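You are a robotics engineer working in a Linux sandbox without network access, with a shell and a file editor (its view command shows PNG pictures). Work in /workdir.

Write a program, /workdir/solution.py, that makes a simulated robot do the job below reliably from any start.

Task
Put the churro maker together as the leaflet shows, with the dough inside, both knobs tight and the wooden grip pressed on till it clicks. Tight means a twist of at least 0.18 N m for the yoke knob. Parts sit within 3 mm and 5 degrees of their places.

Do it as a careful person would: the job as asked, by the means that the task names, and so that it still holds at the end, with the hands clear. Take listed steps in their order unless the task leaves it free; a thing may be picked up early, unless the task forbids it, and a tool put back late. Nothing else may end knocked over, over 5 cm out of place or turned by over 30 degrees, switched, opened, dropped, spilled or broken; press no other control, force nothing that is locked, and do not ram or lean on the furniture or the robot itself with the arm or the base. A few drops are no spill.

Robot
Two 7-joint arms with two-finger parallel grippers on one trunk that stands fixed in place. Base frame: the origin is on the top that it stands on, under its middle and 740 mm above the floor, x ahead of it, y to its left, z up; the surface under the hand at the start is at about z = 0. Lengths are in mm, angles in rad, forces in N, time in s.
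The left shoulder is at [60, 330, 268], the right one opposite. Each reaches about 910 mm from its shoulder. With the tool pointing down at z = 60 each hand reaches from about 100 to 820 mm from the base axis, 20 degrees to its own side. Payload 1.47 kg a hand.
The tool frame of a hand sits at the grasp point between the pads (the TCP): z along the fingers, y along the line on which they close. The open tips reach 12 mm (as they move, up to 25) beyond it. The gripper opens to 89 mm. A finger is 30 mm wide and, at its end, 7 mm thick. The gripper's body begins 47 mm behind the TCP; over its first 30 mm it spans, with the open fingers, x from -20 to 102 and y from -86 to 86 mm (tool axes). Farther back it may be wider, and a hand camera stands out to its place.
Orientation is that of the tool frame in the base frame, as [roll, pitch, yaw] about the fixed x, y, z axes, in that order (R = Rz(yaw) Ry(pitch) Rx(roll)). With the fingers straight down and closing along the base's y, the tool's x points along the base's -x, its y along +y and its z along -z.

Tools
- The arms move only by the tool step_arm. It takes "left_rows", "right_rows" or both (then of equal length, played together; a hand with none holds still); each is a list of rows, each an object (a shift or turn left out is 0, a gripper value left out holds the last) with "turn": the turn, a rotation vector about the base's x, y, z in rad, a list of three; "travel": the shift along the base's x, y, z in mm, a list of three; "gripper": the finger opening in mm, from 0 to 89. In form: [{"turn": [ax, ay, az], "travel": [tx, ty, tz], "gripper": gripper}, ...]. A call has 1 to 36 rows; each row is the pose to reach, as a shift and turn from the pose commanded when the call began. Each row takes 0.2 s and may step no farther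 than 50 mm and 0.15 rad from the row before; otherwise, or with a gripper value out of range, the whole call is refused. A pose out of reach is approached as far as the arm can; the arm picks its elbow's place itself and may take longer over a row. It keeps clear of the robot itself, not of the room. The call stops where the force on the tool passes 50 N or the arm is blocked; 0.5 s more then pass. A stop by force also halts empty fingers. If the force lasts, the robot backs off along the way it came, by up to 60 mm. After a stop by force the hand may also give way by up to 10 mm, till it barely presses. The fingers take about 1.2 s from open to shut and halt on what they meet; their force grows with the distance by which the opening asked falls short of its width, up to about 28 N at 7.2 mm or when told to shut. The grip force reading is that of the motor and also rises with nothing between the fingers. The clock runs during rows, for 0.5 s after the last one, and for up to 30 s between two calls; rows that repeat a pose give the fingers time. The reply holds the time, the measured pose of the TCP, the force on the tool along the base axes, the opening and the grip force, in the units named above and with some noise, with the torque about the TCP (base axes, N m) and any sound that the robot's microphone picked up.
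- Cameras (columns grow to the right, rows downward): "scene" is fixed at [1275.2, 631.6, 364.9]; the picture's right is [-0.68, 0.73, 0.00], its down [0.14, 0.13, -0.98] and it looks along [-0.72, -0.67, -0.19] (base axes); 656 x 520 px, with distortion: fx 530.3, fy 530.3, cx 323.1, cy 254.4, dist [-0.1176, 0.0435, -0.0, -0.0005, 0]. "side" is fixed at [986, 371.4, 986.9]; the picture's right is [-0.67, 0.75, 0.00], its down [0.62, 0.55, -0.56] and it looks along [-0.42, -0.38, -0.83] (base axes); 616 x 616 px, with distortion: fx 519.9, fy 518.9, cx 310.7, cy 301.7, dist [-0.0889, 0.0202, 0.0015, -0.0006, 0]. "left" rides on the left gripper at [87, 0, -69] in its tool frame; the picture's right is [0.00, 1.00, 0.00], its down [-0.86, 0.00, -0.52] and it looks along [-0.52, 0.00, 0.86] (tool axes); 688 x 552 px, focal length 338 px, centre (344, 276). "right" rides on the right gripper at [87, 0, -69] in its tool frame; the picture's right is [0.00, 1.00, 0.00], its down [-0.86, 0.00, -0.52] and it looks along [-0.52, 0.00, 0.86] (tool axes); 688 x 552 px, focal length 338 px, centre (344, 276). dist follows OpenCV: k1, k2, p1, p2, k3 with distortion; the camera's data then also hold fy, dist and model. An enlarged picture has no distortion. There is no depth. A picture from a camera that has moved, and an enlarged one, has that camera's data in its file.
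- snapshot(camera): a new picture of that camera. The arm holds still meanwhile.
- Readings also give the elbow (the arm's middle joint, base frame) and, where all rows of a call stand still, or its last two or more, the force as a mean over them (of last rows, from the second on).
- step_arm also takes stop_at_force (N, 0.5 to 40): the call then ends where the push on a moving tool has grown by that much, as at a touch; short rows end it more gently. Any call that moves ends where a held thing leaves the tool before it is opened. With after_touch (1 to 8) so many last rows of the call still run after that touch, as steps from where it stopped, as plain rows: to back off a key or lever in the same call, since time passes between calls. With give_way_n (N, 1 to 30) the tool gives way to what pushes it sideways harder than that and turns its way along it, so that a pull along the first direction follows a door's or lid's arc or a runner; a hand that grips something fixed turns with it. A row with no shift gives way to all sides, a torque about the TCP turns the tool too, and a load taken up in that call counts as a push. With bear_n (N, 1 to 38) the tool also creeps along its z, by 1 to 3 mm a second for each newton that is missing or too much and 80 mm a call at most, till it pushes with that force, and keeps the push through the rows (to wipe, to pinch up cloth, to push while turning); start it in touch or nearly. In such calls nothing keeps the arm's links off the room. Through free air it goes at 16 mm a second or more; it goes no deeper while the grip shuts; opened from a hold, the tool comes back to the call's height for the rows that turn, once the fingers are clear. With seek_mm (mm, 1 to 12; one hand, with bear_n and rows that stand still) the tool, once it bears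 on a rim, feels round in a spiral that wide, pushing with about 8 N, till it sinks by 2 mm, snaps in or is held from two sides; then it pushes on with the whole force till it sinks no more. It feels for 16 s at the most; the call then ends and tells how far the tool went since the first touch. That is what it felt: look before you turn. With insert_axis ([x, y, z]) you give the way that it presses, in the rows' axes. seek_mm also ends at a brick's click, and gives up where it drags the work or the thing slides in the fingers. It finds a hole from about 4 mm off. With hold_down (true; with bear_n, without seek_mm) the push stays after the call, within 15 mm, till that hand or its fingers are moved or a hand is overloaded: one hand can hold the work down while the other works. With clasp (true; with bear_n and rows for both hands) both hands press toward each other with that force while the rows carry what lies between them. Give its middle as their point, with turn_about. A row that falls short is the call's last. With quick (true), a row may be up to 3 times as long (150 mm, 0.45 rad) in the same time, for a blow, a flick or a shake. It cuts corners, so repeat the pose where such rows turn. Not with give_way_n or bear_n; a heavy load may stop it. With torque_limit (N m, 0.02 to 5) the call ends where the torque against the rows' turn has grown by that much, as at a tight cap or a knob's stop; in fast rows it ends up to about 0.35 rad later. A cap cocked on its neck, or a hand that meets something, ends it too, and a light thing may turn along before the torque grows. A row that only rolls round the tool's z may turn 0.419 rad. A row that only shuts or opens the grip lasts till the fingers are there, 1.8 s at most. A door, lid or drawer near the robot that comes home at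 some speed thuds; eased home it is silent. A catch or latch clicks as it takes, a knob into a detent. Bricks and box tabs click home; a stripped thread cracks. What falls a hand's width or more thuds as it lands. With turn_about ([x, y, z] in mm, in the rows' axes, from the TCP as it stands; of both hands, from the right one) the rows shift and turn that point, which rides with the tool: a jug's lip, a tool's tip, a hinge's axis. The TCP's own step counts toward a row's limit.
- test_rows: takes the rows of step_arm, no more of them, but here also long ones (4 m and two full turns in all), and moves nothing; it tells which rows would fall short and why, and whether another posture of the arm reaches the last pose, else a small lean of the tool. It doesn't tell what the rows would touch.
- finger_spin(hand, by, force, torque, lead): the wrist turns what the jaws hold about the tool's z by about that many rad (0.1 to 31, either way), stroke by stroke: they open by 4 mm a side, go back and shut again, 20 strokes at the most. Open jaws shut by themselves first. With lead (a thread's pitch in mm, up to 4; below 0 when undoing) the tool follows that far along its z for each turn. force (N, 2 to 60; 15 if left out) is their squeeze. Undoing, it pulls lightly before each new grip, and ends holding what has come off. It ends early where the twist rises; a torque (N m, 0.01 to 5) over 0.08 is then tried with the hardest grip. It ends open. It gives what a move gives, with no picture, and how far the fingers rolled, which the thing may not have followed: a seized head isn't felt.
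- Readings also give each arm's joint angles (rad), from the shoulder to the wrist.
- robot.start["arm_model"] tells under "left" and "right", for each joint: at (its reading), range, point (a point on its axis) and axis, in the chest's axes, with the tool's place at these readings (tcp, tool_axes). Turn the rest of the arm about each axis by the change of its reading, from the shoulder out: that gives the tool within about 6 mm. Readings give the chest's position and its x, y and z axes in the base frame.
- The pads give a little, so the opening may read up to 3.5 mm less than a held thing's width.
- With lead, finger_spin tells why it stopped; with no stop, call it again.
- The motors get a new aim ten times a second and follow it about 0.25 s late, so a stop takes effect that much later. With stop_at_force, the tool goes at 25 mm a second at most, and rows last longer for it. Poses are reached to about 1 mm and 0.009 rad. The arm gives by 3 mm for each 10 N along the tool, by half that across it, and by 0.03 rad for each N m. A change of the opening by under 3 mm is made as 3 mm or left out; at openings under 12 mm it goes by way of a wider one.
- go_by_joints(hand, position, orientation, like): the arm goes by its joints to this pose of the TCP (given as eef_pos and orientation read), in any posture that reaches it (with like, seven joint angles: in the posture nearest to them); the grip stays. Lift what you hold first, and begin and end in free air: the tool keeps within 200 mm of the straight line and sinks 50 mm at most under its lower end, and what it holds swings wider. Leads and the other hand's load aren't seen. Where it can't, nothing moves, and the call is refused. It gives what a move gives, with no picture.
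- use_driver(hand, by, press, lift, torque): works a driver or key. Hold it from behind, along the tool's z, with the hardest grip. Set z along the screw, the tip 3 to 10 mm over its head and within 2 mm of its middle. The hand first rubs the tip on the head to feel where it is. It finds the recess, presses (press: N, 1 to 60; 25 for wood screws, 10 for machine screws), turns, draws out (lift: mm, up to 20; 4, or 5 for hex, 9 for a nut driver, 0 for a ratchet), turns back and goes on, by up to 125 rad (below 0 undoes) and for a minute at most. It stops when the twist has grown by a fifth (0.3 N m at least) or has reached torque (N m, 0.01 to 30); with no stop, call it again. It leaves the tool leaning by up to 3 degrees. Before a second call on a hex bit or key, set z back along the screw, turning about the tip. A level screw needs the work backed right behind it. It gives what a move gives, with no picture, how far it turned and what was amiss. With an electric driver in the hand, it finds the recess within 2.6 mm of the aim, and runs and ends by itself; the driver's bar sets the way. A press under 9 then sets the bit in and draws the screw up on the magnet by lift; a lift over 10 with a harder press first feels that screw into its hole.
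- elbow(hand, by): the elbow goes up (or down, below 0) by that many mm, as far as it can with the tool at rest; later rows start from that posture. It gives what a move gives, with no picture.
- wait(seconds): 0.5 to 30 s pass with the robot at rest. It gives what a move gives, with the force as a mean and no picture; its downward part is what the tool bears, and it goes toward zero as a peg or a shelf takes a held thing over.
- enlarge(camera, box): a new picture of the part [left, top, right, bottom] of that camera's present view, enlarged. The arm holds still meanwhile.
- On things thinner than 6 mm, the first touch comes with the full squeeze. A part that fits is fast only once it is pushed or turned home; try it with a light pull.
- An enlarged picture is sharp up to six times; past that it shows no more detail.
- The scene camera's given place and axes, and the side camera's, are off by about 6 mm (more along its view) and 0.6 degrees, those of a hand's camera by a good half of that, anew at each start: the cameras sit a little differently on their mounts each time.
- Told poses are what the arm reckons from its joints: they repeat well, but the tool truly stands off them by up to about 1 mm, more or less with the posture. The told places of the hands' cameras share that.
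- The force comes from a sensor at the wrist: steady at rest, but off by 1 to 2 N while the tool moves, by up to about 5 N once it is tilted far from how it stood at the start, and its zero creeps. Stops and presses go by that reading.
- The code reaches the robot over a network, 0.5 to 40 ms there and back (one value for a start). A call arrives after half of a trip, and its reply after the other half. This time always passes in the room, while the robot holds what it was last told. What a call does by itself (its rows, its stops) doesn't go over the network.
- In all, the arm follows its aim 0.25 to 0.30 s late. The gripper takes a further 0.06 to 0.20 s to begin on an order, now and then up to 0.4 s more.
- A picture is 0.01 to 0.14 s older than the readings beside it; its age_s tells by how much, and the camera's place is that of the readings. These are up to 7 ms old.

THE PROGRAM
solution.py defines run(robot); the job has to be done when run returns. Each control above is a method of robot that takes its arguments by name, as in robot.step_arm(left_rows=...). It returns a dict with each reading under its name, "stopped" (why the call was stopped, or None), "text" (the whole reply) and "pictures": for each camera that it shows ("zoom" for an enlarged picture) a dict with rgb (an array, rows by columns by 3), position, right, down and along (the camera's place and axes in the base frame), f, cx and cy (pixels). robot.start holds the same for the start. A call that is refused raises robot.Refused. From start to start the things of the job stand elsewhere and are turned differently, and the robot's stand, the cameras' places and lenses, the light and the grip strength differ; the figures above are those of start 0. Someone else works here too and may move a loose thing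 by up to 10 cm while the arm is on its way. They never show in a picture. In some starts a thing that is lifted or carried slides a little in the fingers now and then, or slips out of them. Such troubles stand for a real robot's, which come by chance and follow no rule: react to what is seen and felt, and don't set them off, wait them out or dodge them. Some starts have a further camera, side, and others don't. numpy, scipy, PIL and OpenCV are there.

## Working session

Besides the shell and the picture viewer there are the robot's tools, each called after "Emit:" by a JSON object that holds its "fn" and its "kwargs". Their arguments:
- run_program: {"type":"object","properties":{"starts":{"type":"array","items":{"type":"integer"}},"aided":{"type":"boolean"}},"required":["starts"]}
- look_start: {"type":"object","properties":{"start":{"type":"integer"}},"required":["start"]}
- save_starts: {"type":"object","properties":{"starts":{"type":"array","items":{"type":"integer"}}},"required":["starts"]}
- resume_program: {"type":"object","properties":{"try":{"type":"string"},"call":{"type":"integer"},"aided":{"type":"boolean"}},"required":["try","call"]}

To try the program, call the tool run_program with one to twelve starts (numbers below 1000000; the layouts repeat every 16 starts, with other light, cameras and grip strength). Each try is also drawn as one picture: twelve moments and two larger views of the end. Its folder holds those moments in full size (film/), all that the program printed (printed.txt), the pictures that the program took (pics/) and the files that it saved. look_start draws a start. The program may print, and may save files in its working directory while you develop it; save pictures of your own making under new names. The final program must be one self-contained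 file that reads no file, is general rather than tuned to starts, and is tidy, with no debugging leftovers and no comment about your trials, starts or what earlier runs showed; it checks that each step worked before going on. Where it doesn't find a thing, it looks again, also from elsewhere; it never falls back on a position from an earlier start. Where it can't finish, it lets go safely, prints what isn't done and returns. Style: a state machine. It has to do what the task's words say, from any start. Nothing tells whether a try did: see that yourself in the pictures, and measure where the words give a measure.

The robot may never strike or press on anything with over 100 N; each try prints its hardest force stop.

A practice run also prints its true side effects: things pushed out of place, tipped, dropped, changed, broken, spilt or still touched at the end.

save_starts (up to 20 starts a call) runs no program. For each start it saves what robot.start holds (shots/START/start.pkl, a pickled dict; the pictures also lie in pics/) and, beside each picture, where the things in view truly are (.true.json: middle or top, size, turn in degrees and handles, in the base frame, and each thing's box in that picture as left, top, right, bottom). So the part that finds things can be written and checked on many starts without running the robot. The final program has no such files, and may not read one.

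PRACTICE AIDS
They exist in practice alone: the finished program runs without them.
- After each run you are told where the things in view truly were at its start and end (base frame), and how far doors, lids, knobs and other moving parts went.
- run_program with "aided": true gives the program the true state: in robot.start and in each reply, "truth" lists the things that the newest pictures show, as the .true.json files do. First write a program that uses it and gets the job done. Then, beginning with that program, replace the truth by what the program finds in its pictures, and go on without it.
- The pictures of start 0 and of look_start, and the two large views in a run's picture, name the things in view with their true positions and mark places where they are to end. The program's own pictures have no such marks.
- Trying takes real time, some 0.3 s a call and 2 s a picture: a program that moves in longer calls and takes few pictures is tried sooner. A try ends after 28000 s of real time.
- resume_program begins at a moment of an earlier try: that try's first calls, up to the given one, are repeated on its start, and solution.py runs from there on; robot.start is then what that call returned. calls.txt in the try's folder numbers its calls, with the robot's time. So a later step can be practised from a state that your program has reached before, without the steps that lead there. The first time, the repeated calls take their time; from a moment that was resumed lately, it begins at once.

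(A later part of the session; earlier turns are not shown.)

```bash
cd /workdir/dev; cat p3_vision.py p4_find.py
```

```text
# ---------------------------------------------------------------- seeing edges

CAMERA_PLACE = np.array([87.0, 0.0, -68.6])
CAMERA_AXES = np.array([[0, 1, 0], [-0.8554, 0, -0.518], [-0.518, 0, 0.8554]]).T
WIDE_SIZE, WIDE_FOCAL = np.array([688, 552]), 338.0


class Lens:
    """What has been learnt of a hand's camera: how it sits off its told place, and its colour cast."""

    def __init__(self):
        self.offset = np.eye(4)
        self.wood = None


class View:
    """A hand camera's picture, with the place of the camera and of the fingers in it."""

    def __init__(self, picture, lens, tool, opening):
        self.rgb, self.lens, self.tool, self.opening = picture["rgb"], lens, tool, opening
        self.focal, self.centre = picture["f"], np.array([picture["cx"], picture["cy"]]) - 0.5
        axes = np.column_stack([picture["right"], picture["down"], picture["along"]])
        self.told = pose(apply(tool, CAMERA_PLACE), Rotation.from_matrix(axes).as_matrix())
        self.size = np.array(self.rgb.shape[1::-1])
        self.last_row = int(min(self.size[1], self.centre[1] + 0.73 * self.focal))  # the gripper's body is below it
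        self.fingers = Shape(gripper_shape(round(opening)).blocks[:12]), tool
        self.is_wide = self.focal < 1.15 * WIDE_FOCAL
        smooth = cv2.GaussianBlur(self.rgb.astype(np.float32), (0, 0), 0.8 if self.focal < 700 else 1.3)
        self.log = np.log(smooth + 12)
        self.shade = self.log @ EDGE_CHANNELS.T
        self.matches = {}

    @property
    def camera(self):
        return self.told @ self.lens.offset

    def project(self, points, camera=None):
        camera = self.camera if camera is None else camera
        local = (points - camera[:3, 3]) @ camera[:3, :3]
        return self.centre + self.focal * local[..., :2] / np.maximum(local[..., 2:], 5.0)

    def scale(self, points):
        """Pixels per mm at these points."""
        return self.focal / np.maximum((points - self.told[:3, 3]) @ self.told[:3, 2], 5.0)

    def on_level(self, pixels, height):
        """Where the sight lines through the pixels meet a level plane."""
        flat = (np.asarray(pixels, float) - self.centre) / self.focal
        rays = np.concatenate([flat, np.ones_like(flat[..., :1])], -1) @ self.camera[:3, :3].T
        eye = self.camera[:3, 3]
        return eye + rays * (height - eye[2]) / np.minimum(rays[..., 2:], -0.05)

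    def shows(self, pixels, margin=3):
        return np.all((pixels >= margin) & (pixels <= [self.size[0] - margin, self.last_row - margin]), axis=-1)

    def learn_wood(self):
        """Takes the board's wood in this picture as the measure for all colours."""
        light, red, yellow = np.moveaxis(self.log @ TINT_CHANNELS.T, -1, 0)
        wooden = (light > np.median(light) - 0.3) & (0.08 < red) & (red < 0.36) & (0.22 < yellow) & (yellow < 0.52)
        self.lens.wood = np.median(self.log[wooden] if wooden.any() else self.log.reshape(-1, 3), axis=0)

    def match(self, colour):
        """How much each pixel looks like the colour, from 0 to 1."""
        if colour not in self.matches:
            low, high = np.array(COLOURS[colour], np.float32).T
            tint = (self.log - self.lens.wood) @ TINT_CHANNELS.T
            off = (tint - np.clip(tint, low, high)) / TINT_SPREAD
            self.matches[colour] = 1 / (1 + np.einsum("ijk,ijk->ij", off, off) ** 2)
        return self.matches[colour]

    @cached_property
    def edge_maps(self):
        """For each of eight directions of the normal, how clear an edge runs through or beside each pixel."""
        dx, dy = (cv2.Sobel(self.shade, cv2.CV_32F, *order, scale=0.25) for order in ((1, 0), (0, 1)))
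        xx, xy, yy = (np.einsum("ijk,ijk->ij", a, b) for a, b in ((dx, dx), (dx, dy), (dy, dy)))
        maps = []
        for angle in np.arange(8) * np.pi / 4:
            power = np.maximum(float(np.cos(angle)) * (xx - yy) + float(2 * np.sin(angle)) * xy - 0.6 * (xx + yy), 0)
            maps.append(cv2.GaussianBlur(cv2.dilate(power / (power + 0.4 * CLEAR_EDGE ** 2), None), (3, 3), 0))
        return np.array(maps)


# A colour is a range of brightness, of red over green and of green over blue, as logarithms against the wood.
TINT_CHANNELS = np.array([[1 / 3, 1 / 3, 1 / 3], [1, -1, 0], [0, 1, -1]], np.float32)
TINT_SPREAD = np.array([0.12, 0.04, 0.05], np.float32)
COLOURS = {
    "wood": ((-0.7, 0.3), (-0.05, 0.06), (-0.06, 0.1)),
    "red": ((-1.5, 0.2), (0.24, 1.0), (-0.35, 0.06)),
    "brown": ((-1.5, -0.15), (0.15, 0.42), (-0.19, 0.13)),
    "brass": ((-1.7, 0.4), (-0.03, 0.42), (0.28, 1.2)),
    "white": ((-0.2, 0.8), (-0.19, -0.11), (-0.33, -0.23)),
    "cream": ((-0.6, 0.7), (-0.15, 0.05), (-0.16, 0.12)),
    "black": ((-2.5, -0.3), (-0.19, 0.02), (-0.35, -0.1)),
}
# Brightness counts less than hue, since shadows have edges too.
EDGE_CHANNELS = np.array([[1 / 3, 1 / 3, 1 / 3], [2.5, -2.5, 0], [1.0, 1.0, -2.0]], np.float32)
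CLEAR_EDGE = 0.09


def sample(image, pixels):
    grid = pixels.reshape(len(pixels), -1, 2).astype(np.float32)
    values = cv2.remap(image, grid[..., 0], grid[..., 1], cv2.INTER_LINEAR, borderMode=cv2.BORDER_REPLICATE)
    return values.reshape(pixels.shape[:-1] + image.shape[2:])


def hull_of(pixels):
    return cv2.convexHull(pixels.astype(np.float32), returnPoints=False)[:, 0]


def silhouette(view, block, at):
    """The polygon that a block takes up in a view; None if it lies behind the camera."""
    points, lens_from_base = apply(at, block.corners), inverse(view.camera)
    if apply(lens_from_base, points)[:, 2].min() < 15:
        points = apply(at, block.skin)
        points = points[apply(lens_from_base, points)[:, 2] > 15]
    pixels = view.project(points)
    return pixels[hull_of(pixels)] if len(pixels) > 2 else None


def inside(polygon, pixels, margin=0.0):
    """Which pixels lie within a convex polygon, by at least the margin."""
    sides = np.roll(polygon, -1, 0) - polygon
    normals = unit(sides[:, ::-1] * [1, -1])
    normals *= np.sign(np.sum(normals * (polygon - polygon.mean(0))))
    return (pixels @ normals.T - np.sum(normals * polygon, 1)).max(1) < -margin


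def covered(view, points, pixels, shape, at, skip=None):
    """Which of the points the shape hides from the camera."""
    local, eye = apply(inverse(at), points), apply(inverse(at), view.camera[:3, 3])
    sight = unit(eye - local)
    hidden = np.zeros(len(points), bool)
    if not (np.linalg.norm(np.cross(shape.middle - eye, sight), axis=1) < shape.radius + 3).any():
        return hidden
    nearer = local + 0.5 * sight
    for block in shape.blocks:
        if block is not skip:
            gap = block.distance(local)
            behind = (block.distance(nearer) < gap) | (gap < -0.2)
            polygon = silhouette(view, block, at) if behind.any() else None
            if polygon is not None:
                hidden |= behind & inside(polygon, pixels, -1.5)
    if shape.mouth is not None and eye[2] > shape.height:
        hidden &= ~(inside(view.project(apply(at, shape.mouth)), pixels, 2) & (shape.distance(local) < 0))
    return hidden


def in_sight(view, points, others):
    """Which of the points lie in the picture with none of the other shapes before them."""
    pixels = view.project(points)
    seen = view.shows(pixels) & ((points - view.told[:3, 3]) @ view.told[:3, 2] > 20)
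    for other, other_at in others:
        if seen.any():
            seen[seen] = ~covered(view, points[seen], pixels[seen], other, other_at)
    return seen


def outline(view, shape, at, spacing, others=()):
    """Points on the edges that the view should show of a shape, and the edges' normals in the picture."""
    eye = apply(inverse(at), view.camera[:3, 3])
    loops = [(block, block.corners[hull_of(view.project(apply(at, block.corners)))], None) for block in shape.blocks]
    for rim in shape.rims:
        if unit(eye - rim.loop.mean(0))[2] * rim.facing > 0.15:
            owner = min(shape.blocks, key=lambda block: block.distance(rim.loop[0]))
            loops.append((owner, rim.loop, rim.mouth))
    found_points, found_normals = [], []
    for owner, loop, mouth in loops:
        ends = apply(at, np.vstack([loop, loop[:1]]))
        sides = np.diff(ends, axis=0)
        run = np.concatenate([[0], np.cumsum(np.linalg.norm(sides, axis=1))])
        count = max(12, int(run[-1] / spacing))
        marks = (np.arange(count) + 0.5) * run[-1] / count
        side = np.searchsorted(run, marks) - 1
        tangents = unit(sides[side])
        points = ends[side] + tangents * (marks - run[side])[:, None]
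        pixels = view.project(points)
        along = view.project(points + 0.1 * tangents) - pixels
        seen = np.linalg.norm(along, axis=1) > 0.025 * view.scale(points)
        if mouth is not None:
            seen &= inside(view.project(apply(at, mouth)), pixels, 2)
        if len(shape.blocks) > 1:
            seen &= ~covered(view, points, pixels, shape, at, owner)
        found_points.append(points[seen])
        found_normals.append(unit(along[seen])[:, ::-1] * [1, -1])
    points, normals = np.vstack(found_points), np.vstack(found_normals)
    seen = in_sight(view, points, others)
    return points[seen], normals[seen]


def find_edges(view, pixels, normals, reach):
    """How far along each normal the best edge within reach lies, in pixels, and how clear it is (0 to 1)."""
    step = max(0.5, reach / 14)
    span = max(2, int(round((1.0 if view.focal < 700 else 1.8) / step)))
    count = int(np.ceil(reach / step)) + 1
    marks = np.arange(-count - span, count + span + 1) * step
    lines = pixels[:, None] + marks[:, None] * normals[:, None]
    across = normals[:, None, ::-1] * [1, -1] * max(1.0, step)
    profile = sum(sample(view.shade, lines + k * across) for k in (-1.5, 0, 1.5)) / 3
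    jump = np.linalg.norm(profile[:, 2 * span:] - profile[:, :-2 * span], axis=2)
    before, here, after = jump[:, :-2], jump[:, 1:-1], jump[:, 2:]
    marks = marks[span + 1:-span - 1]
    clear = np.where((here >= before) & (here > after), here ** 2 / (here ** 2 + CLEAR_EDGE ** 2), 0)
    best = np.argmax(clear * np.sqrt(here) * np.exp(-1.5 * (marks / reach) ** 2), axis=1)
    rows = np.arange(len(pixels))
    a, b, c = before[rows, best], here[rows, best], after[rows, best]
    fine = np.clip((a - c) / np.minimum(2 * (a - 2 * b + c), -1e-6), -0.5, 0.5)
    return marks[best] + fine * step, clear[rows, best]


def nudged(at, change, about):
    """The pose shifted by change[:3] and turned by change[3:] about a point."""
    axes = turn(change[3:])
    return pose(about + change[:3] + axes @ (at[:3, 3] - about), axes @ at[:3, :3])


# How far a pose may be off in each shift and turn.
ASKEW = np.array([30, 30, 4, 0.15, 0.15, 0.5])
LEVEL = np.array([30, 30, 1e-3, 1e-5, 1e-5, 0.5])
SEATED = np.array([5, 5, 1e-3, 1e-5, 1e-5, 0.01])
CAUGHT = np.array([5, 5, 4, 0.05, 0.05, 0.01])


def fit(shape, at, views, freedom=LEVEL, reaches=(4, 2.5, 1.5, 0.8, 0.5), others=(), lens=None, axes=np.eye(3)):
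    """Moves a shape till its edges lie on those in the views; gives its pose and the share of edges found.

    The freedom holds along the given axes. Given the views' lens, it finds the camera's offset too.
    """
    freedom = np.concatenate([freedom, [4, 4, 5, 0.008, 0.008, 0.005] if lens else []])
    basis = np.eye(len(freedom))
    basis[:6, :6] = np.kron(np.eye(2), axes)
    stiffness = basis @ np.diag(freedom ** -2.0) @ basis.T
    spacing = shape.radius / 16
    moved, share = np.zeros(len(freedom)), 0.0
    for reach in reaches:
        about = apply(at, shape.middle)
        slopes, misses, clears, sharps, widths = [], [], [], [], []
        for view in views:
            points, normals = outline(view, shape, at, spacing, [view.fingers, *others])
            if len(points) < 8:
                continue
            scale = view.scale(points)
            window = max(reach * np.median(scale), 1.6)
            offsets, clear = find_edges(view, view.project(points), normals, window)
            local = apply(inverse(view.camera), points)
            push = np.column_stack([normals, -np.sum(normals * local[:, :2], 1) / local[:, 2]])
            way = push @ view.camera[:3, :3].T
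            slope = [way, np.cross(points - about, way)] + ([-push, -np.cross(local, push)] if lens else [])
            slopes.append(np.hstack(slope))
            misses.append(offsets / scale)
            clears.append(clear)
            sharps.append(np.minimum(scale / 3, 1))
            widths.append(window / scale)
        if not slopes:
            return at, 0.0
        slope, miss, clear, sharp, width = map(np.concatenate, (slopes, misses, clears, sharps, widths))
        change = np.zeros(len(freedom))
        for _ in range(5):
            trust = clear * sharp / (1 + ((miss - slope @ change) / (0.3 * width)) ** 2) ** 2 / (0.6 * width) ** 2
            change = np.linalg.solve(slope.T @ (trust[:, None] * slope) + stiffness,
                                     slope.T @ (trust * miss) - stiffness @ moved)
        moved += change
        at = nudged(at, change[:6], about)
        if lens:
            lens.offset = lens.offset @ pose(change[6:9], turn(change[9:]))
        share = np.average(clear * (np.abs(miss - slope @ change) < 0.6 * width), weights=sharp)
    return at, share


# ---------------------------------------------------------------- finding things

TILE = 50.0
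TABLE = np.array(list(product(np.arange(50, 1001, TILE), np.arange(-425, 401, TILE), [0.0])))
FOUND, SEEN_ON_SEAT = 0.42, 0.5     # the agreement that it takes


def tiles_near(point, radius):
    return TABLE[np.linalg.norm((TABLE - point)[:, :2], axis=1) < radius]


def rests(shape, tilts):
    """The axes that a shape may have as it lies about."""
    if not shape.is_round:
        return [turn(UP * angle) for angle in np.arange(24) * np.pi / 24]
    return [turn(UP * angle) @ turn([0, np.radians(tilt), 0])
            for tilt in tilts for angle in (np.arange(12) * np.pi / 6 if tilt % 180 else [0.0])]


def colour_spots(view, shape, at):
    """For each colour of the shape, points on it that the view should show."""
    spots = []
    for block in shape.blocks:
        if block.colour in COLOURS:
            local = block.middle + 0.75 * (block.skin[::len(block.skin) // 40 + 1] - block.middle)
            points = apply(at, local)
            if len(shape.blocks) > 1:
                points = points[~covered(view, points, view.project(points), shape, at, block)]
            spots.append((block.colour, points))
    return spots


def agreement(shape, at, views, others=()):
    """How well edges and colours in the views bear out a shape at that pose, from 0 to 1."""
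    total = weight = 0.0
    for view in views:
        hiders = [view.fingers, *others]
        points, normals = outline(view, shape, at, shape.radius / 16, hiders)
        if len(points) < 30:
            continue
        scale = np.median(view.scale(points))
        slack = max(1.0, 0.5 * scale)
        offsets, clear = find_edges(view, view.project(points), normals, 2 * slack)
        likeness = [np.zeros(0)]
        for colour, spots in colour_spots(view, shape, at):
            spots = spots[in_sight(view, spots, hiders)]
            if len(spots):
                likeness.append(sample(view.match(colour), view.project(spots)))
        likeness = np.concatenate(likeness)
        colours = min(1.0, 0.15 + 1.2 * likeness.mean()) if len(likeness) else 1.0
        total += len(points) * scale * colours * np.mean(clear * np.exp(-0.5 * (offsets / slack) ** 2))
        weight += len(points) * scale
    return total / weight if weight else 0.0


def slide(view, shape, at, ground, span=TILE / 2, unexplained=None):
    """Tries a shape at level shifts of up to span, each raised onto the ground; gives the best score and pose."""
    rise = UP * ground(apply(at, shape.middle))
    at = shifted(at, rise)
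    points, normals = outline(view, shape, at, shape.radius / 9, [view.fingers])
    if len(points) < 25:
        return 0.0, at
    marks = np.linspace(-span, span, int(span * np.clip(view.scale(at[:3, 3]), 0.8, 2)) + 1)
    shifts = np.stack(np.meshgrid(marks, marks, [0.0]), -1).reshape(-1, 3) - rise
    shifts[:, 2] += ground(apply(at, shape.middle) + shifts)
    moves = shifts @ view.camera[:3, :3]

    def cells(spots):
        local = apply(inverse(view.camera), spots)[:, None] + moves
        pixels = view.centre + 0.5 + view.focal * local[..., :2] / np.maximum(local[..., 2:], 5.0)
        return tuple(np.clip(pixels[..., k], 0, view.size[k] - 1).astype(int) for k in (1, 0))

    facing = np.round(np.arctan2(normals[:, 1], normals[:, 0]) * 8 / np.pi).astype(int) % 8
    scores = view.edge_maps[(facing[:, None], *cells(points))].mean(0)
    likeness = []
    for colour, spots in colour_spots(view, shape, at):
        where = cells(spots[::2])
        likeness.append(view.match(colour)[where] * (1 if unexplained is None else unexplained[where]))
    if sum(map(len, likeness)):
        scores *= np.minimum(1.0, 0.15 + 1.2 * np.vstack(likeness).mean(0))
    best = np.argmax(scores)
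    return scores[best], shifted(at, shifts[best])


def swivel(view, shape, at):
    """The pose that agrees best with the view, of those turned a little about the vertical from this one."""
    middle = apply(at, shape.middle)
    return max((slide(view, shape, nudged(at, np.append(np.zeros(5), angle), middle), flat, 12.0)
                for angle in np.linspace(-0.28, 0.28, 9)), key=lambda guess: guess[0])[1]


def lying_at(shape, axes, place):
    """The pose with these axes that has its middle over the place and its lowest point at height zero."""
    return pose([*(place - axes @ shape.middle)[:2], -(shape.corners @ axes[2]).min()], axes)


def silhouettes(view, things):
    """The pixels that the things take up."""
    mask = np.zeros(view.rgb.shape[:2], np.uint8)
    for shape, at in things:
        for block in shape.blocks:
            polygon = silhouette(view, block, at)
            if polygon is not None:
                cv2.fillConvexPoly(mask, polygon.astype(np.int32), 1)
    return cv2.dilate(mask, np.ones((5, 5))) > 0


def tiles_in(view, shape, colour, tiles, unexplained):
    """The tiles that the view shows well, with some unexplained pixels of the colour near them."""
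    middles = tiles * [1, 1, 0] + UP * (10 + shape.middle[2] / 2)
    pixels, scale = view.project(middles), view.scale(middles)
    blobs = cv2.erode(np.uint8(unexplained & (view.match(colour) > 0.5) if colour else unexplained), np.ones((5, 5)))
    gap = sample(cv2.distanceTransform(1 - blobs, cv2.DIST_L2, 3), pixels) / scale
    return tiles[view.shows(pixels, 0) & (scale > 0.5) & (scale < 4) & (gap < 0.7 * TILE + shape.height / 5)]


def overlap(shape, at, others):
    """Whether a shape at that pose would stand inside one of the others."""
    middle = apply(at, shape.middle)
    return any(other.distance(apply(inverse(other_at) @ at, shape.skin)).min() < -5 for other, other_at in others
               if other.distance(apply(inverse(other_at), middle)) < shape.radius)


def search(shape, colour, tilts, views, ground, others, tiles=TABLE, lifts=(0,)):
    """Looks for a shape over the tiles; gives the likeliest places as (agreement, pose), best first."""
    guesses = []
    for view in views:
        if view.is_wide:
            unexplained = ~silhouettes(view, [view.fingers, *others])
            guesses += [(*slide(view, shape, shifted(lying_at(shape, axes, tile), UP * lift), ground, TILE / 2,
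                                unexplained), view)
                        for tile in tiles_in(view, shape, colour, tiles, unexplained)
                        for axes in rests(shape, tilts) for lift in lifts]
    tried, found = [], []
    for score, at, view in sorted(guesses, key=lambda guess: -guess[0]):
        if score < 0.3 or len(tried) >= 16:
            break
        rivals = [old for old in tried if abs(tilt_of(old) - tilt_of(at)) < 0.05
                  and np.linalg.norm(apply(old, shape.middle) - apply(at, shape.middle)) < 10]
        if len(rivals) >= 2 or any(np.linalg.norm(turn_between(old, at)) < 0.05 for old in rivals):
            continue
        if not overlap(shape, at, others):
            tried.append(at)
            standing = at[2, 2] > 0.999
            if not (standing and shape.is_round):
                at = swivel(view, shape, at)
            at, _ = fit(shape, at, views, LEVEL, (4, 3, 2, 1.5, 1), others)
            found.append((agreement(shape, at, views, others) * (1.0 if standing else 0.92), at))
    found.sort(key=lambda item: -item[0])
    for score, at in found[:4]:
        if score > 0.2 and found[0][0] < 0.75:
            for _ in range(2):
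                at, _ = fit(shape, at, views, ASKEW, (5, 4, 3, 2, 1.5, 1), others)
            found.append((0.85 * agreement(shape, at, views, others), at))
    return sorted(found, key=lambda item: -item[0])


def search_seat(shape, seat, lead, views, others):
    """Looks for a shape in its seat or caught up to lead above it; gives the best agreement and its pose."""
    found = []
    for rise, freedom, doubt in [(0, SEATED, 0.0)] + [(rise, CAUGHT, 0.05) for rise in np.arange(0, lead + 1, 5)]:
        at, _ = fit(shape, shifted(seat, rise * UP), views, freedom, (3, 2, 1.2, 0.8), others)
        found.append((agreement(shape, at, views, others) - doubt, at))
    return max(found, key=lambda item: item[0])


def find_frame(views):
    """The frame's pose, looked for where the views show the most red; None if it is not there."""
    redness = np.zeros(len(TABLE))
    for view in views:
        pixels = view.project(TABLE + 40 * UP)
        redness += sample(cv2.blur(view.match("red"), (61, 61)), pixels) * view.shows(pixels)
    found = search(FRAME, "red", (0,), views, lambda points: flat(points) + BOARD.height, ROBOT,
                   TABLE[np.argsort(-redness)[:6]])
    if not found or found[0][0] < FOUND:
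        return None
    at = found[0][1]
    return pose([*at[:2, 3], BOARD.height], turn(UP * heading(at[:, 0])))


def find_board(views, frame):
    """The pose of the board that the frame stands on."""
    guesses = [slide(view, BOARD, shifted(frame, -BOARD.height * UP), flat, 80.0) for view in views]
    return fit(BOARD, max(guesses, key=lambda guess: guess[0])[1], views, LEVEL, (8, 5, 3, 2), [(FRAME, frame)])[0]


def find_leaflet(views):
    """The leaflet's pose, from the edge of its white sheet that stands on the table; None if no view shows it."""
    sheets, guesses = [], []
    for view in views:
        shown = ~silhouettes(view, [view.fingers, *ROBOT])
        shown[view.last_row:] = False
        white = cv2.morphologyEx(np.uint8((view.match("white") > 0.5) & shown), cv2.MORPH_OPEN, np.ones((3, 3)))
        white = cv2.morphologyEx(white, cv2.MORPH_CLOSE, np.ones((7, 7)))
        sheet = np.zeros_like(white)
        for contour in cv2.findContours(white, cv2.RETR_EXTERNAL, cv2.CHAIN_APPROX_SIMPLE)[0]:
            if cv2.contourArea(contour) > 4000:
                hull = cv2.approxPolyDP(cv2.convexHull(contour), 2, True)
                cv2.fillConvexPoly(sheet, hull, 1)
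                corners = view.on_level(hull[:, 0], 0.0)
                for a, b in zip(corners, np.roll(corners, -1, 0)):
                    along = (b - a) * np.sign(np.cross(b - a, corners.mean(0) - a)[2])
                    axes = turn(UP * heading(along)) @ turn([-LEAFLET_LEAN, 0, 0])
                    guesses += [pose(a + 210 * unit(b - a), axes), pose(b + 210 * unit(a - b), axes)]
        sheets.append((view, shown, sheet > 0))

    def likeness(at):
        pairs = [(silhouettes(view, [(LEAFLET, at)]) & shown, sheet & shown) for view, shown, sheet in sheets]
        return sum(np.sum(a & b) for a, b in pairs) / sum(np.sum(a | b) for a, b in pairs)

    best = max(guesses, key=likeness, default=None)
    return best if best is not None and likeness(best) > 0.5 else None


def calibrate(views, at):
    """Finds the frame and the camera's offset from views of it with the hand turned different ways."""
    lens = views[0].lens
    lens.offset = np.eye(4)
    spots = [slide(view, FRAME, at, flat, 16.0)[1][:2, 3] for view in views]
    ways = np.vstack([np.hstack([np.eye(2), view.tool[:2, :2]]) for view in views])
    x, y, *error = np.linalg.lstsq(ways, np.concatenate(spots), rcond=None)[0]
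    lens.offset = pose(-views[0].told[:3, :3].T @ views[0].tool[:3, :2] @ error)
    return fit(FRAME, pose([x, y, at[2, 3]], at[:3, :3]), views, LEVEL, (3, 3, 2.5, 2, 1.5, 1, 1, 0.8), lens=lens)


def flat(points):
    return np.zeros(np.shape(points)[:-1])
```

```bash
cd /workdir/dev; cat p5_plan.py p6_arm.py
```

```text
# ---------------------------------------------------------------- planning

SIDES = {"left": -1.0, "right": 1.0}
OTHER = {"left": "right", "right": "left"}
ARM_SPAN = 630.0
STEEPEST_TOOL = np.radians(62)
ROD_OPENING, ROD_RUN_UP = 28, 130.0
DOWNWARD = np.diag([1.0, -1.0, -1.0])
SPINS = np.array([pose(axes=turn(UP * angle)) for angle in np.arange(36) * np.pi / 18])


@dataclass(eq=False)
class Part:
    kind: Kind
    stud: float = 0.0               # where along the frame it goes
    at: np.ndarray = None           # its pose, while that is known
    last_seen: np.ndarray = None
    ruled_out: list = field(default_factory=list)   # places where a close look did not find it
    seat: np.ndarray = None         # the pose that it is to end in, once its turn has come
    fast: bool = False              # screwed tight or clicked on
    done: bool = False
    attempts: int = 0
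    mishandlings: int = 0           # setbacks while it was held
    doubts: dict = field(default_factory=lambda: dict.fromkeys(SIDES, 0.0))     # a cost for each hand that failed it

    @property
    def thing(self):
        return self.kind.shape, self.at

    @property
    def middle(self):
        return apply(self.at, self.kind.shape.middle)

    def seat_in(self, frame):
        return frame @ pose([self.stud, 0, self.kind.seat])

    @property
    def is_on_seat(self):
        """Whether it is lined up with its place, all the way down or not."""
        off = self.at[:3, 3] - self.seat[:3, 3]
        return np.hypot(*off[:2]) < 6 and -8 < off[2] < self.kind.lead + 6 and tilt_of(self.at) < 0.25

    @property
    def is_home(self):
        off = self.at[:3, 3] - self.seat[:3, 3]
        return (np.hypot(*off[:2]) < (5 if self.kind is DOUGH_KIND else 3) and abs(off[2]) < 4
                and tilt_of(self.at) < np.radians(5) and (self.fast or self.kind not in (KNOB_KIND, GRIP_KIND)))


class Scene:
    """What is known to stand where."""

    def __init__(self, parts):
        self.parts, self.fixtures = parts, list(ROBOT)
        self.board = self.frame = None
        self.is_surveyed = False

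    def things(self, without=None):
        return self.fixtures + [part.thing for part in self.parts if part.at is not None and part is not without]

    def floors(self):
        return [] if self.board is None else [(BOARD, self.board)]

    def ground(self, points):
        """The height of the table, the board or the frame's base under the points."""
        height = flat(points)
        for block, at in ((BOARD.blocks[0], self.board), (FRAME.blocks[0], self.frame)):
            local = apply(inverse(at), points)
            height = np.where((np.abs(local[..., :2]) < block.half[:2]).all(-1), at[2, 3] + 2 * block.half[2], height)
        return height


def clearance(points, poses, things, table=True, enough=30.0):
    """For each pose, how near the points, carried along with it, come to the things and the table."""
    world = np.asarray(points, float) @ np.swapaxes(poses[:, :3, :3], 1, 2) + poses[:, None, :3, 3]
    gaps = np.minimum(world[..., 2], enough) if table else np.full(world.shape[:2], enough)
    x, y, z = np.moveaxis(world, -1, 0).copy()
    for shape, at in things:
        corners = apply(at, shape.corners)
        low, high = corners.min(0) - enough, corners.max(0) + enough
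        near = (x > low[0]) & (x < high[0]) & (y > low[1]) & (y < high[1]) & (z < high[2])
        if near.any():
            gaps[near] = np.minimum(gaps[near], shape.distance(apply(inverse(at), world[near])))
    return gaps.min(1)


def bearing(hand, tools):
    """The directions from the shoulder to the tools."""
    return np.arctan2(tools[..., 1, 3] - SHOULDERS[hand][1], tools[..., 0, 3] - SHOULDERS[hand][0])


def wrist_roll(hand, tools):
    """How far the wrist is rolled from the middle of its range."""
    yaw = np.arctan2(tools[..., 1, 0] + tools[..., 0, 1], tools[..., 0, 0] - tools[..., 1, 1])
    return wrap(yaw - bearing(hand, tools) - 0.2 * SIDES[hand])


def wrist_of(hand, tools):
    """Where the flange and the wrist stand for each pose of the tool."""
    ahead = tools[:, :3, 2]
    flange = tools[:, :3, 3] - 247 * ahead
    inward = SHOULDERS[hand] - flange
    return flange, flange + 76 * unit(inward - ahead * np.sum(inward * ahead, 1, keepdims=True))


def strain(hand, tools, things, steepest=STEEPEST_TOOL):
    """What it costs the arm to hold the tool at each pose; infinite where it cannot."""
    ahead, (flange, wrist) = tools[:, :3, 2], wrist_of(hand, tools)
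    stretch = np.linalg.norm(wrist - SHOULDERS[hand], axis=1)
    folded = np.sum(unit(SHOULDERS[hand] - flange) * ahead, 1)
    tilt, roll = np.arccos(np.clip(-ahead[:, 2], -1, 1)), np.abs(wrist_roll(hand, tools))
    cost = 20 * tilt + 3 * roll + 0.3 * np.maximum(stretch - 590, 0) + 0.1 * np.maximum(330 - stretch, 0)
    cost += 60 * np.maximum(folded - 0.55, 0) + 0.08 * np.maximum(SIDES[hand] * flange[:, 1], 0)
    able = (stretch < ARM_SPAN) & (stretch > 200) & (tilt < steepest) & (roll < 2.55) & (folded < 0.9)
    forearm = wrist[:, None] + unit(SHOULDERS[hand] - wrist)[:, None] * np.arange(0, 241, 40.0)[:, None]
    for shape, at in things[len(ROBOT):]:
        if shape.height > 60:
            able &= shape.distance(apply(inverse(at), forearm)).min(1) > 60
    return np.where(able, cost, np.inf)


def swept(tools, way, length):
    """The tools, and poses behind each of them along the way, one set after another."""
    poses = np.tile(tools, (int(length / 15) + 2, 1, 1, 1))
    poses[..., :3, 3] += np.linspace(0, length, len(poses))[:, None, None] * way
    return poses.reshape(-1, 4, 4)


def ranked(costs, extra_cost, count=250):
    """Indices in the order of their whole cost; the extra cost is worked out for the cheapest ones only."""
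    order = [index for index in np.argsort(costs)[:count] if np.isfinite(costs[index])]
    waiting = []
    for index in order + [None]:
        while waiting and (index is None or waiting[0][0] <= costs[index]):
            yield heapq.heappop(waiting)
        if index is not None:
            total = costs[index] + extra_cost(index)
            if np.isfinite(total):
                heapq.heappush(waiting, (total, index))


def crowding(gap):
    """What it costs to come so near to something."""
    return np.where(gap > 2, 45 / np.clip(gap, 2, 15) - 3, np.inf) * 2


@dataclass(eq=False)
class Hold:
    """A way to hold a part."""
    cost: float
    at: np.ndarray      # the part's pose in the tool's frame
    rest: float = None  # for a hold aslant, the tilt that the part is set down with to be taken anew


@lru_cache(maxsize=None)
def holds_of(kind):
    """A part is held along its axis; else aslant to stand it up; else across, to lay it where that can be done."""
    reach = finger_reach(kind.width)
    holds = [Hold(6.0 * rank, pose([0, 0, reach + tip], DOWNWARD)) for rank, tip in enumerate(kind.tips)]
    if not kind.is_round:
        return holds
    lying = np.radians(max(tilt for tilt in kind.tilts if tilt < 110))
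    fingers = gripper_shape(kind.width).corners
    for cost, rest, slants in ((70, 0.0, (14, 24, 34, 40, 45, 50, 57)), (200, lying, (70, 90, 110, 124, 135, 146))):
        for slant, side, aside, depth in product(np.radians(slants), (1, -1), range(-10, 11, 2), (18, 12, 8, 5, 3)):
            axes = turn([0, side * slant, 0]) @ DOWNWARD
            hold = pose([aside, 0, reach - depth] - kind.waist * axes[:, 2], axes)
            tool = lying_at(kind.shape, turn([0, -side * rest, 0]), np.zeros(3)) @ inverse(hold)
            lowest = (fingers @ tool[2, :3]).min() + tool[2, 3]
            if lowest > (-5 if rest else 1.5) and -tool[2, 2] > np.cos(STEEPEST_TOOL) and not (rest and aside):
                holds.append(Hold(cost + 15 * abs(slant - rest) + 0.6 * abs(aside) + 60 / depth, hold, -side * rest))
    return holds


@dataclass(eq=False)
class Grasp:
    cost: float
    tool: np.ndarray
    hold: Hold
    opening: int
    run_up: float

    @property
    def before(self):
        return self.tool @ pose(-self.run_up * UP)


def run_up(kind, hold):
    """How far the tool has to draw back from a hold till the fingers are well clear of the part."""
    return finger_reach(kind.width) - apply(hold, kind.shape.corners)[:, 2].min() + 15


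def grasps(hand, part, scene):
    """The ways for a hand to take a part, best first."""
    kind, things = part.kind, scene.things(without=part)
    at = pose(part.at[:3, 3], turn(lean_to(part.at[:3, 2]))) if kind.is_round else part.at
    level = pose(axes=turn(UP * heading(at[:3, 2])))
    spins = (level @ SPINS) if kind.is_round else SPINS[::18]
    holds = holds_of(kind)
    tools = np.vstack([at @ spins @ inverse(hold.at) for hold in holds])
    which = np.repeat(np.arange(len(holds)), len(spins))
    costs = np.array([hold.cost for hold in holds])[which] + 25 * np.abs(tools[:, 2, 1])
    costs[np.abs(tools[:, 2, 1]) > 0.45] = np.inf
    befores = tools @ np.array([pose(-run_up(kind, hold.at) * UP) for hold in holds])[which]
    costs += np.maximum(strain(hand, tools, things), strain(hand, befores, things))
    openings = [min(89, kind.width + 2 * gap) for gap in ((8, 4) if kind.width > 20 else (13, 6))]
    able = np.isfinite(costs)
    for shape in map(gripper_shape, (kind.width, openings[-1])):
        if able.any():
            able[able] = clearance(shape.corners[:160], tools[able], things + scene.floors(), enough=3.0) > 1.2
    costs = np.concatenate([np.where(able, costs, np.inf) + 8 * rank for rank in range(len(openings))])

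    def extra_cost(index):
        tool, opening = tools[index % len(tools)], openings[index // len(tools)]
        way, fingers = swept(tool[None], -tool[:3, 2], run_up(kind, inverse(tool) @ at)), gripper_shape(opening).skin
        shut = gripper_shape(kind.width).skin
        if min(clearance(fingers, way, scene.floors() + [part.thing], enough=3.0).min(),
               clearance(shut, tool[None], scene.floors(), enough=3.0)[0]) < 1.2:
            return np.inf
        return float(crowding(clearance(fingers, way, things, table=False, enough=15.0).min()))

    for total, index in ranked(costs, extra_cost):
        hold = holds[which[index % len(tools)]]
        yield Grasp(total, tools[index % len(tools)], hold, openings[index // len(tools)], run_up(kind, hold.at))


def placings(hand, goal, hold, kind, things, rise):
    """Tool poses that bring a held part down to the goal from a height, turned any way it may be; best first."""
    tools = np.array([turned_upright(goal, spin) for spin in (SPINS if kind.is_round else SPINS[::18])]) @ inverse(hold)
    costs = np.maximum(strain(hand, tools, things), strain(hand, swept(tools, UP, rise)[-len(tools):], things))
    fingers = gripper_shape(kind.width + RELEASE).skin

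    def extra_cost(index):
        return float(crowding(clearance(fingers, swept(tools[index][None], UP, rise), things, False, 15.0).min() + 1))

    return (tools[index] for _, index in ranked(costs, extra_cost))


def rod_holds(hand, rod, things):
    """Level tool poses that take the plunger's rod from a side of the frame, with their costs; best first."""
    tools = []
    for side, swing in product((1, -1), (0, 0.15, -0.15, 0.3, -0.3)):
        ahead = turn(UP * swing) @ rod[:3, 1] * side
        tools.append(pose(rod[:3, 3] - 10 * ahead, tool_axes(heading(ahead), np.pi / 2 * np.cross(ahead, UP))))
    tools, fingers = np.array(tools), gripper_shape(ROD_OPENING).skin
    costs = np.maximum(*(strain(hand, tools @ pose(-back * UP), things, np.pi) for back in (0, ROD_RUN_UP)))
    costs += 30 * np.sum(unit(SHOULDERS[hand] - rod[:3, 3]) * tools[:, :3, 2], 1)

    def extra_cost(index):
        way = swept(tools[index][None], -tools[index][:3, 2], ROD_RUN_UP)
        elbow_room = clearance([[0, 0, -200], [0, 0, -300]], way, things, False, 200.0).min()
        return float(crowding(clearance(fingers, way, things, enough=15.0).min())) + 0.5 * (200 - elbow_room)

    return ((total, tools[index]) for total, index in ranked(costs, extra_cost))


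def gripped(kind, hold):
    """A hold once the fingers have centred and squared the part between them."""
    axis, across = unit(hold[:3, 2] * [1, 0, 1]), np.array([0.0, -1.0, 0.0])
    waist = apply(hold, kind.waist * UP) * [1, 0, 1]
    return pose(waist - kind.waist * axis, np.column_stack([np.cross(across, axis), across, axis]))


def turned_upright(at, spin):
    return pose(at[:3, 3], spin[:3, :3] @ at[:3, :3])


def placed_like(goal, hold, tool, is_round=True):
    """The pose nearest to the tool's that brings the part held to the goal."""
    now = tool @ hold
    if is_round:
        axis = np.cross(now[:3, 2], goal[:3, 2])
        axes = turn(unit(axis) * np.arctan2(np.linalg.norm(axis), now[:3, 2] @ goal[:3, 2])) @ now[:3, :3]
    else:
        axes = goal[:3, :3] @ turn(UP * np.pi * (now[:3, 0] @ goal[:3, 0] < 0))
    return pose(goal[:3, 3], axes) @ inverse(hold)


def free_spots(hand, part, near, scene):
    """Places on the board with room to set a part down and take it again, best first."""
    local = np.array(list(product(np.arange(-350, 351, 20.0), np.arange(-115, 116, 23.0), [BOARD.height])))
    spots = np.array([pose(place) for place in apply(scene.board, local)])
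    room = clearance([[0, 0, 10], [0, 0, 50], [0, 0, 100]], spots, scene.things(without=part), False, 130.0)
    span = np.linalg.norm(spots[:, :2, 3] - SHOULDERS[hand][:2], axis=1)
    costs = 0.1 * np.linalg.norm(spots[:, :3, 3] - near, axis=1) - 0.6 * room + 0.3 * np.maximum(span - 600, 0)
    good = (room > part.kind.shape.radius + 5) & (span > 280) & (span < 680)
    return spots[good][np.argsort(costs[good])][:40]


def stagings(hand, part, hold, rest, near, scene):
    """Tool poses that set a held part down at this tilt so that it can be taken in a better way; best first."""
    kind = part.kind
    axes = placed_like(pose(axes=turn([0, rest, 0]) if kind.is_round else np.eye(3)), hold, pose(axes=DOWNWARD),
                       kind.is_round) @ hold
    for spot in free_spots(hand, part, near, scene):
        goal = shifted(lying_at(kind.shape, axes[:3, :3], spot[:3, 3]), spot[2, 3] * UP)
        for tool in islice(placings(hand, goal, hold, kind, scene.things(), 30), 0, 30, 3 if rest else 30):
            laid = Part(kind, at=tool @ hold)
            nexts = (next(grasps(other, laid, scene), None) for other in (hand, *SIDES))
            if any(grasp and grasp.cost < (150 if rest else 40) for grasp in nexts):
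                yield tool
                break


def viewpoints(hand, point, now, scene, without=None):
    """Poses from which the hand's camera sees the point well, best first."""
    outward = unit((point - SHOULDERS[hand]) * [1, 1, 0])
    tools, costs = [], []
    for distance, lean, yaw in product((150, 200, 260), (0, 0.25, 0.5, 0.75, 0.95), np.arange(18) * np.pi / 9):
        axes = tool_axes(heading(outward) + yaw, lean * np.cross(outward, UP))
        tools.append(pose(point - distance * axes[:, 2], axes))
        costs.append(0.08 * distance)
    tools, things = np.array(tools), scene.things()
    costs = costs + strain(hand, tools, things) + 2 * np.abs(wrist_roll(hand, tools) - wrist_roll(hand, now))

    def extra_cost(index):
        if clearance(gripper_shape(89).skin, tools[index][None], things + scene.floors())[0] < 22:
            return np.inf
        sight = between(point, apply(tools[index], CAMERA_PLACE), 8.0)[3:]
        return 2 * (20 - clearance(sight, pose()[None], scene.things(without), False, 20.0)[0])

    return (tools[index] for _, index in ranked(costs, extra_cost))


def route(hand, start, goal, points, things):
    """Poses from start to goal that swing about the shoulder and rise over whatever is in the way."""
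    ends = np.array([start, goal])
    radius = np.linalg.norm(ends[:, :2, 3] - SHOULDERS[hand][:2], axis=1)
    angle, leans = bearing(hand, ends), np.array([yaw_and_lean(end)[1] for end in ends])
    yaw = angle + wrist_roll(hand, ends) + 0.2 * SIDES[hand]
    length = np.linalg.norm(goal[:3, 3] - start[:3, 3]) + 100 * (np.ptp(yaw) + 2 * np.linalg.norm(leans[1] - leans[0]))
    poses = []
    for share in np.linspace(0, 1, int(length / 25) + 2):
        mix = np.array([1 - share, share])
        place = SHOULDERS[hand] * [1, 1, 0] + mix @ radius * turn(UP * (mix @ angle))[:, 0] + UP * (mix @ ends[:, 2, 3])
        poses.append(pose(place, tool_axes(mix @ yaw, mix @ leans)))
    poses = np.array(poses)
    heights, low = poses[:, 2, 3].copy(), np.arange(1, len(poses) - 1)
    for _ in range(20):
        low = low[clearance(points, poses[low], things) < 25] if len(low) else low
        poses[low, 2, 3] += 15
    raised = np.where(poses[:, 2, 3] > heights, poses[:, 2, 3], 0)
    raised = np.maximum.reduce([raised, np.append(raised[1:], 0), np.append(0, raised[:-1])])
    raised = np.minimum(np.maximum.accumulate(raised), np.maximum.accumulate(raised[::-1])[::-1])
    poses[:, 2, 3] = np.maximum(heights, raised)
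    inward = SHOULDERS[hand] - wrist_of(hand, poses)[1]
    poses[:, :2, 3] += unit(inward[:, :2]) * np.maximum(np.linalg.norm(inward, axis=1) - ARM_SPAN, 0)[:, None]
    return [start, *poses, goal]


# ---------------------------------------------------------------- the arm

class Setback(Exception):
    """A step did not go as it should."""


def paced(path, stride):
    """Rows' poses along a path, each a stride at most from the last, starting and ending gently."""
    spans = [max(np.linalg.norm(b[:3, 3] - a[:3, 3]) / stride, np.linalg.norm(turn_between(b, a)) / 0.14, 1e-9)
             for a, b in zip(path, path[1:])]
    run = np.concatenate([[0], np.cumsum(spans)])
    steps = np.ones(int(np.ceil(run[-1])))
    if stride > 10:
        steps = np.concatenate([[0.35, 0.7], steps[2:], [0.65, 0.35, 0.1]])
    poses = []
    for mark in np.cumsum(steps) * run[-1] / steps.sum():
        index = min(np.searchsorted(run, mark) - 1, len(spans) - 1)
        a, b, share = path[index], path[index + 1], (mark - run[index]) / spans[index]
        poses.append(pose(a[:3, 3] + share * (b[:3, 3] - a[:3, 3]), turn(share * turn_between(b, a)) @ a[:3, :3]))
    return poses


class Arm:
    """One arm with its gripper and camera."""

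    def __init__(self, robot, hand):
        self.robot, self.hand, self.lens = robot, hand, Lens()
        self.frame = None       # the frame's pose as this arm reckons it
        self.load = self.hold = None    # the part in the hand, and its pose in the tool's frame
        self.aim = None
        self.read(robot.start)

    def read(self, reply):
        """Takes in a reply. The aim follows the pose commanded, and the readings without their scatter."""
        axes = Rotation.from_euler("xyz", reply[self.hand + "_orientation"]).as_matrix()
        self.tool = pose(reply[self.hand + "_eef_pos"], axes)
        self.opening, self.squeeze = reply[self.hand + "_width"], reply[self.hand + "_finger_force"]
        self.force, self.reply = np.array(reply[self.hand + "_ft_force"]), reply
        if self.aim is None or reply["stopped"] or not self.is_at(self.aim, 2.0, 0.02):
            self.aim = self.tool
        else:
            drift = np.concatenate([self.tool[:3, 3] - self.aim[:3, 3], turn_between(self.tool, self.aim)])
            self.aim = nudged(self.aim, 0.5 * drift, self.aim[:3, 3])
        return reply["stopped"]

    def is_at(self, goal, shift=4.0, angle=0.04):
        return (np.linalg.norm(self.tool[:3, 3] - goal[:3, 3]) < shift
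                and np.linalg.norm(turn_between(self.tool, goal)) < angle)

    def rows(self, poses, start, **fingers):
        return {self.hand + "_rows": [dict(travel=(at[:3, 3] - start[:3, 3]).tolist(),
                                           turn=turn_between(at, start).tolist(), **fingers) for at in poses]}

    def play(self, poses, opening=None, **options):
        """Runs through the poses, a row each; gives the reason if it was stopped."""
        fingers = {} if opening is None else {"gripper": float(opening)}
        while poses:
            count = next((index for index, at in enumerate(poses[:36])
                          if np.linalg.norm(turn_between(at, self.aim)) > 2.9), min(36, len(poses)))
            reply = self.robot.step_arm(**self.rows(poses[:count], self.aim, **fingers), **options)
            self.aim, poses = poses[count - 1], poses[count:]
            if poses and not reply["stopped"]:
                aim = self.aim
                self.read(reply)
                self.aim = aim
            elif self.read(reply):
                return reply["stopped"]
        return None

    def follow(self, path, stride=45.0, opening=None):
        """Goes along a path through free air."""
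        poses = paced([self.aim, *path], stride)
        stopped = self.play(poses + poses[-1:], opening)
        if not stopped and not self.is_at(path[-1]) and self.is_at(path[-1], 15.0, 0.15):
            stopped = self.play(paced([self.aim, path[-1]], 5.0))
        if stopped or not self.is_at(path[-1]):
            raise Setback(stopped or "the arm fell short of its goal")

    def feel(self, path, stride, force):
        """Goes slowly along a path; gives the reason if a touch or the like ended it."""
        return self.play(paced([self.aim, *path], stride), stop_at_force=force)

    def can_follow(self, path):
        poses = path[::len(path) // 30 + 1] + path[-3:]
        return "short" not in self.robot.test_rows(**self.rows(poses, self.aim))["text"]

    def set_fingers(self, opening):
        self.play([self.aim] * 2, opening)

    def back_off(self, length):
        """Draws the tool back along its fingers, as far as the arm can."""
        poses = paced([self.aim, self.aim @ pose(-length * UP)], 15.0)
        self.play(poses + poses[-1:])

    def go_by_joints(self, goal):
        """Goes to a pose in the posture nearest to the one that the arm started in."""
        self.read(self.robot.go_by_joints(
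            hand=self.hand, position=goal[:3, 3].tolist(), like=list(self.robot.start[self.hand + "_joint angles"]),
            orientation=Rotation.from_matrix(goal[:3, :3]).as_euler("xyz").tolist()))

    def heard(self, *sounds):
        return any(line.startswith("heard") and sound in line
                   for line in self.reply["text"].splitlines() for sound in sounds)

    @property
    def load_corners(self):
        return apply(self.tool @ self.hold, self.load.kind.shape.corners)

    def rest(self, seconds):
        self.read(self.robot.wait(seconds=seconds))

    def view(self, picture):
        return View(picture, self.lens, self.tool, self.opening)

    def snapshot(self):
        return self.view(self.robot.snapshot(camera=self.hand)["pictures"][self.hand])

    def close_up(self, points, margin):
        """An enlarged picture of the points and a margin in mm about them."""
        local = apply(inverse(self.tool @ pose(CAMERA_PLACE, CAMERA_AXES) @ self.lens.offset), points)
        scale = WIDE_FOCAL / np.maximum(local[:, 2:], 30)
        pixels = WIDE_SIZE / 2 + local[:, :2] * scale
        low, high = (pixels - margin * scale).min(0), (pixels + margin * scale).max(0)
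        half = WIDE_SIZE / 2 * np.clip(np.max((high - low) / WIDE_SIZE), 1 / 4, 0.8)
        middle = np.clip((low + high) / 2, half, WIDE_SIZE - half)
        frame = [int(edge) for edge in (*(middle - half), *(middle + half))]
        return self.view(self.robot.enlarge(camera=self.hand, box=frame)["pictures"]["zoom"])
```

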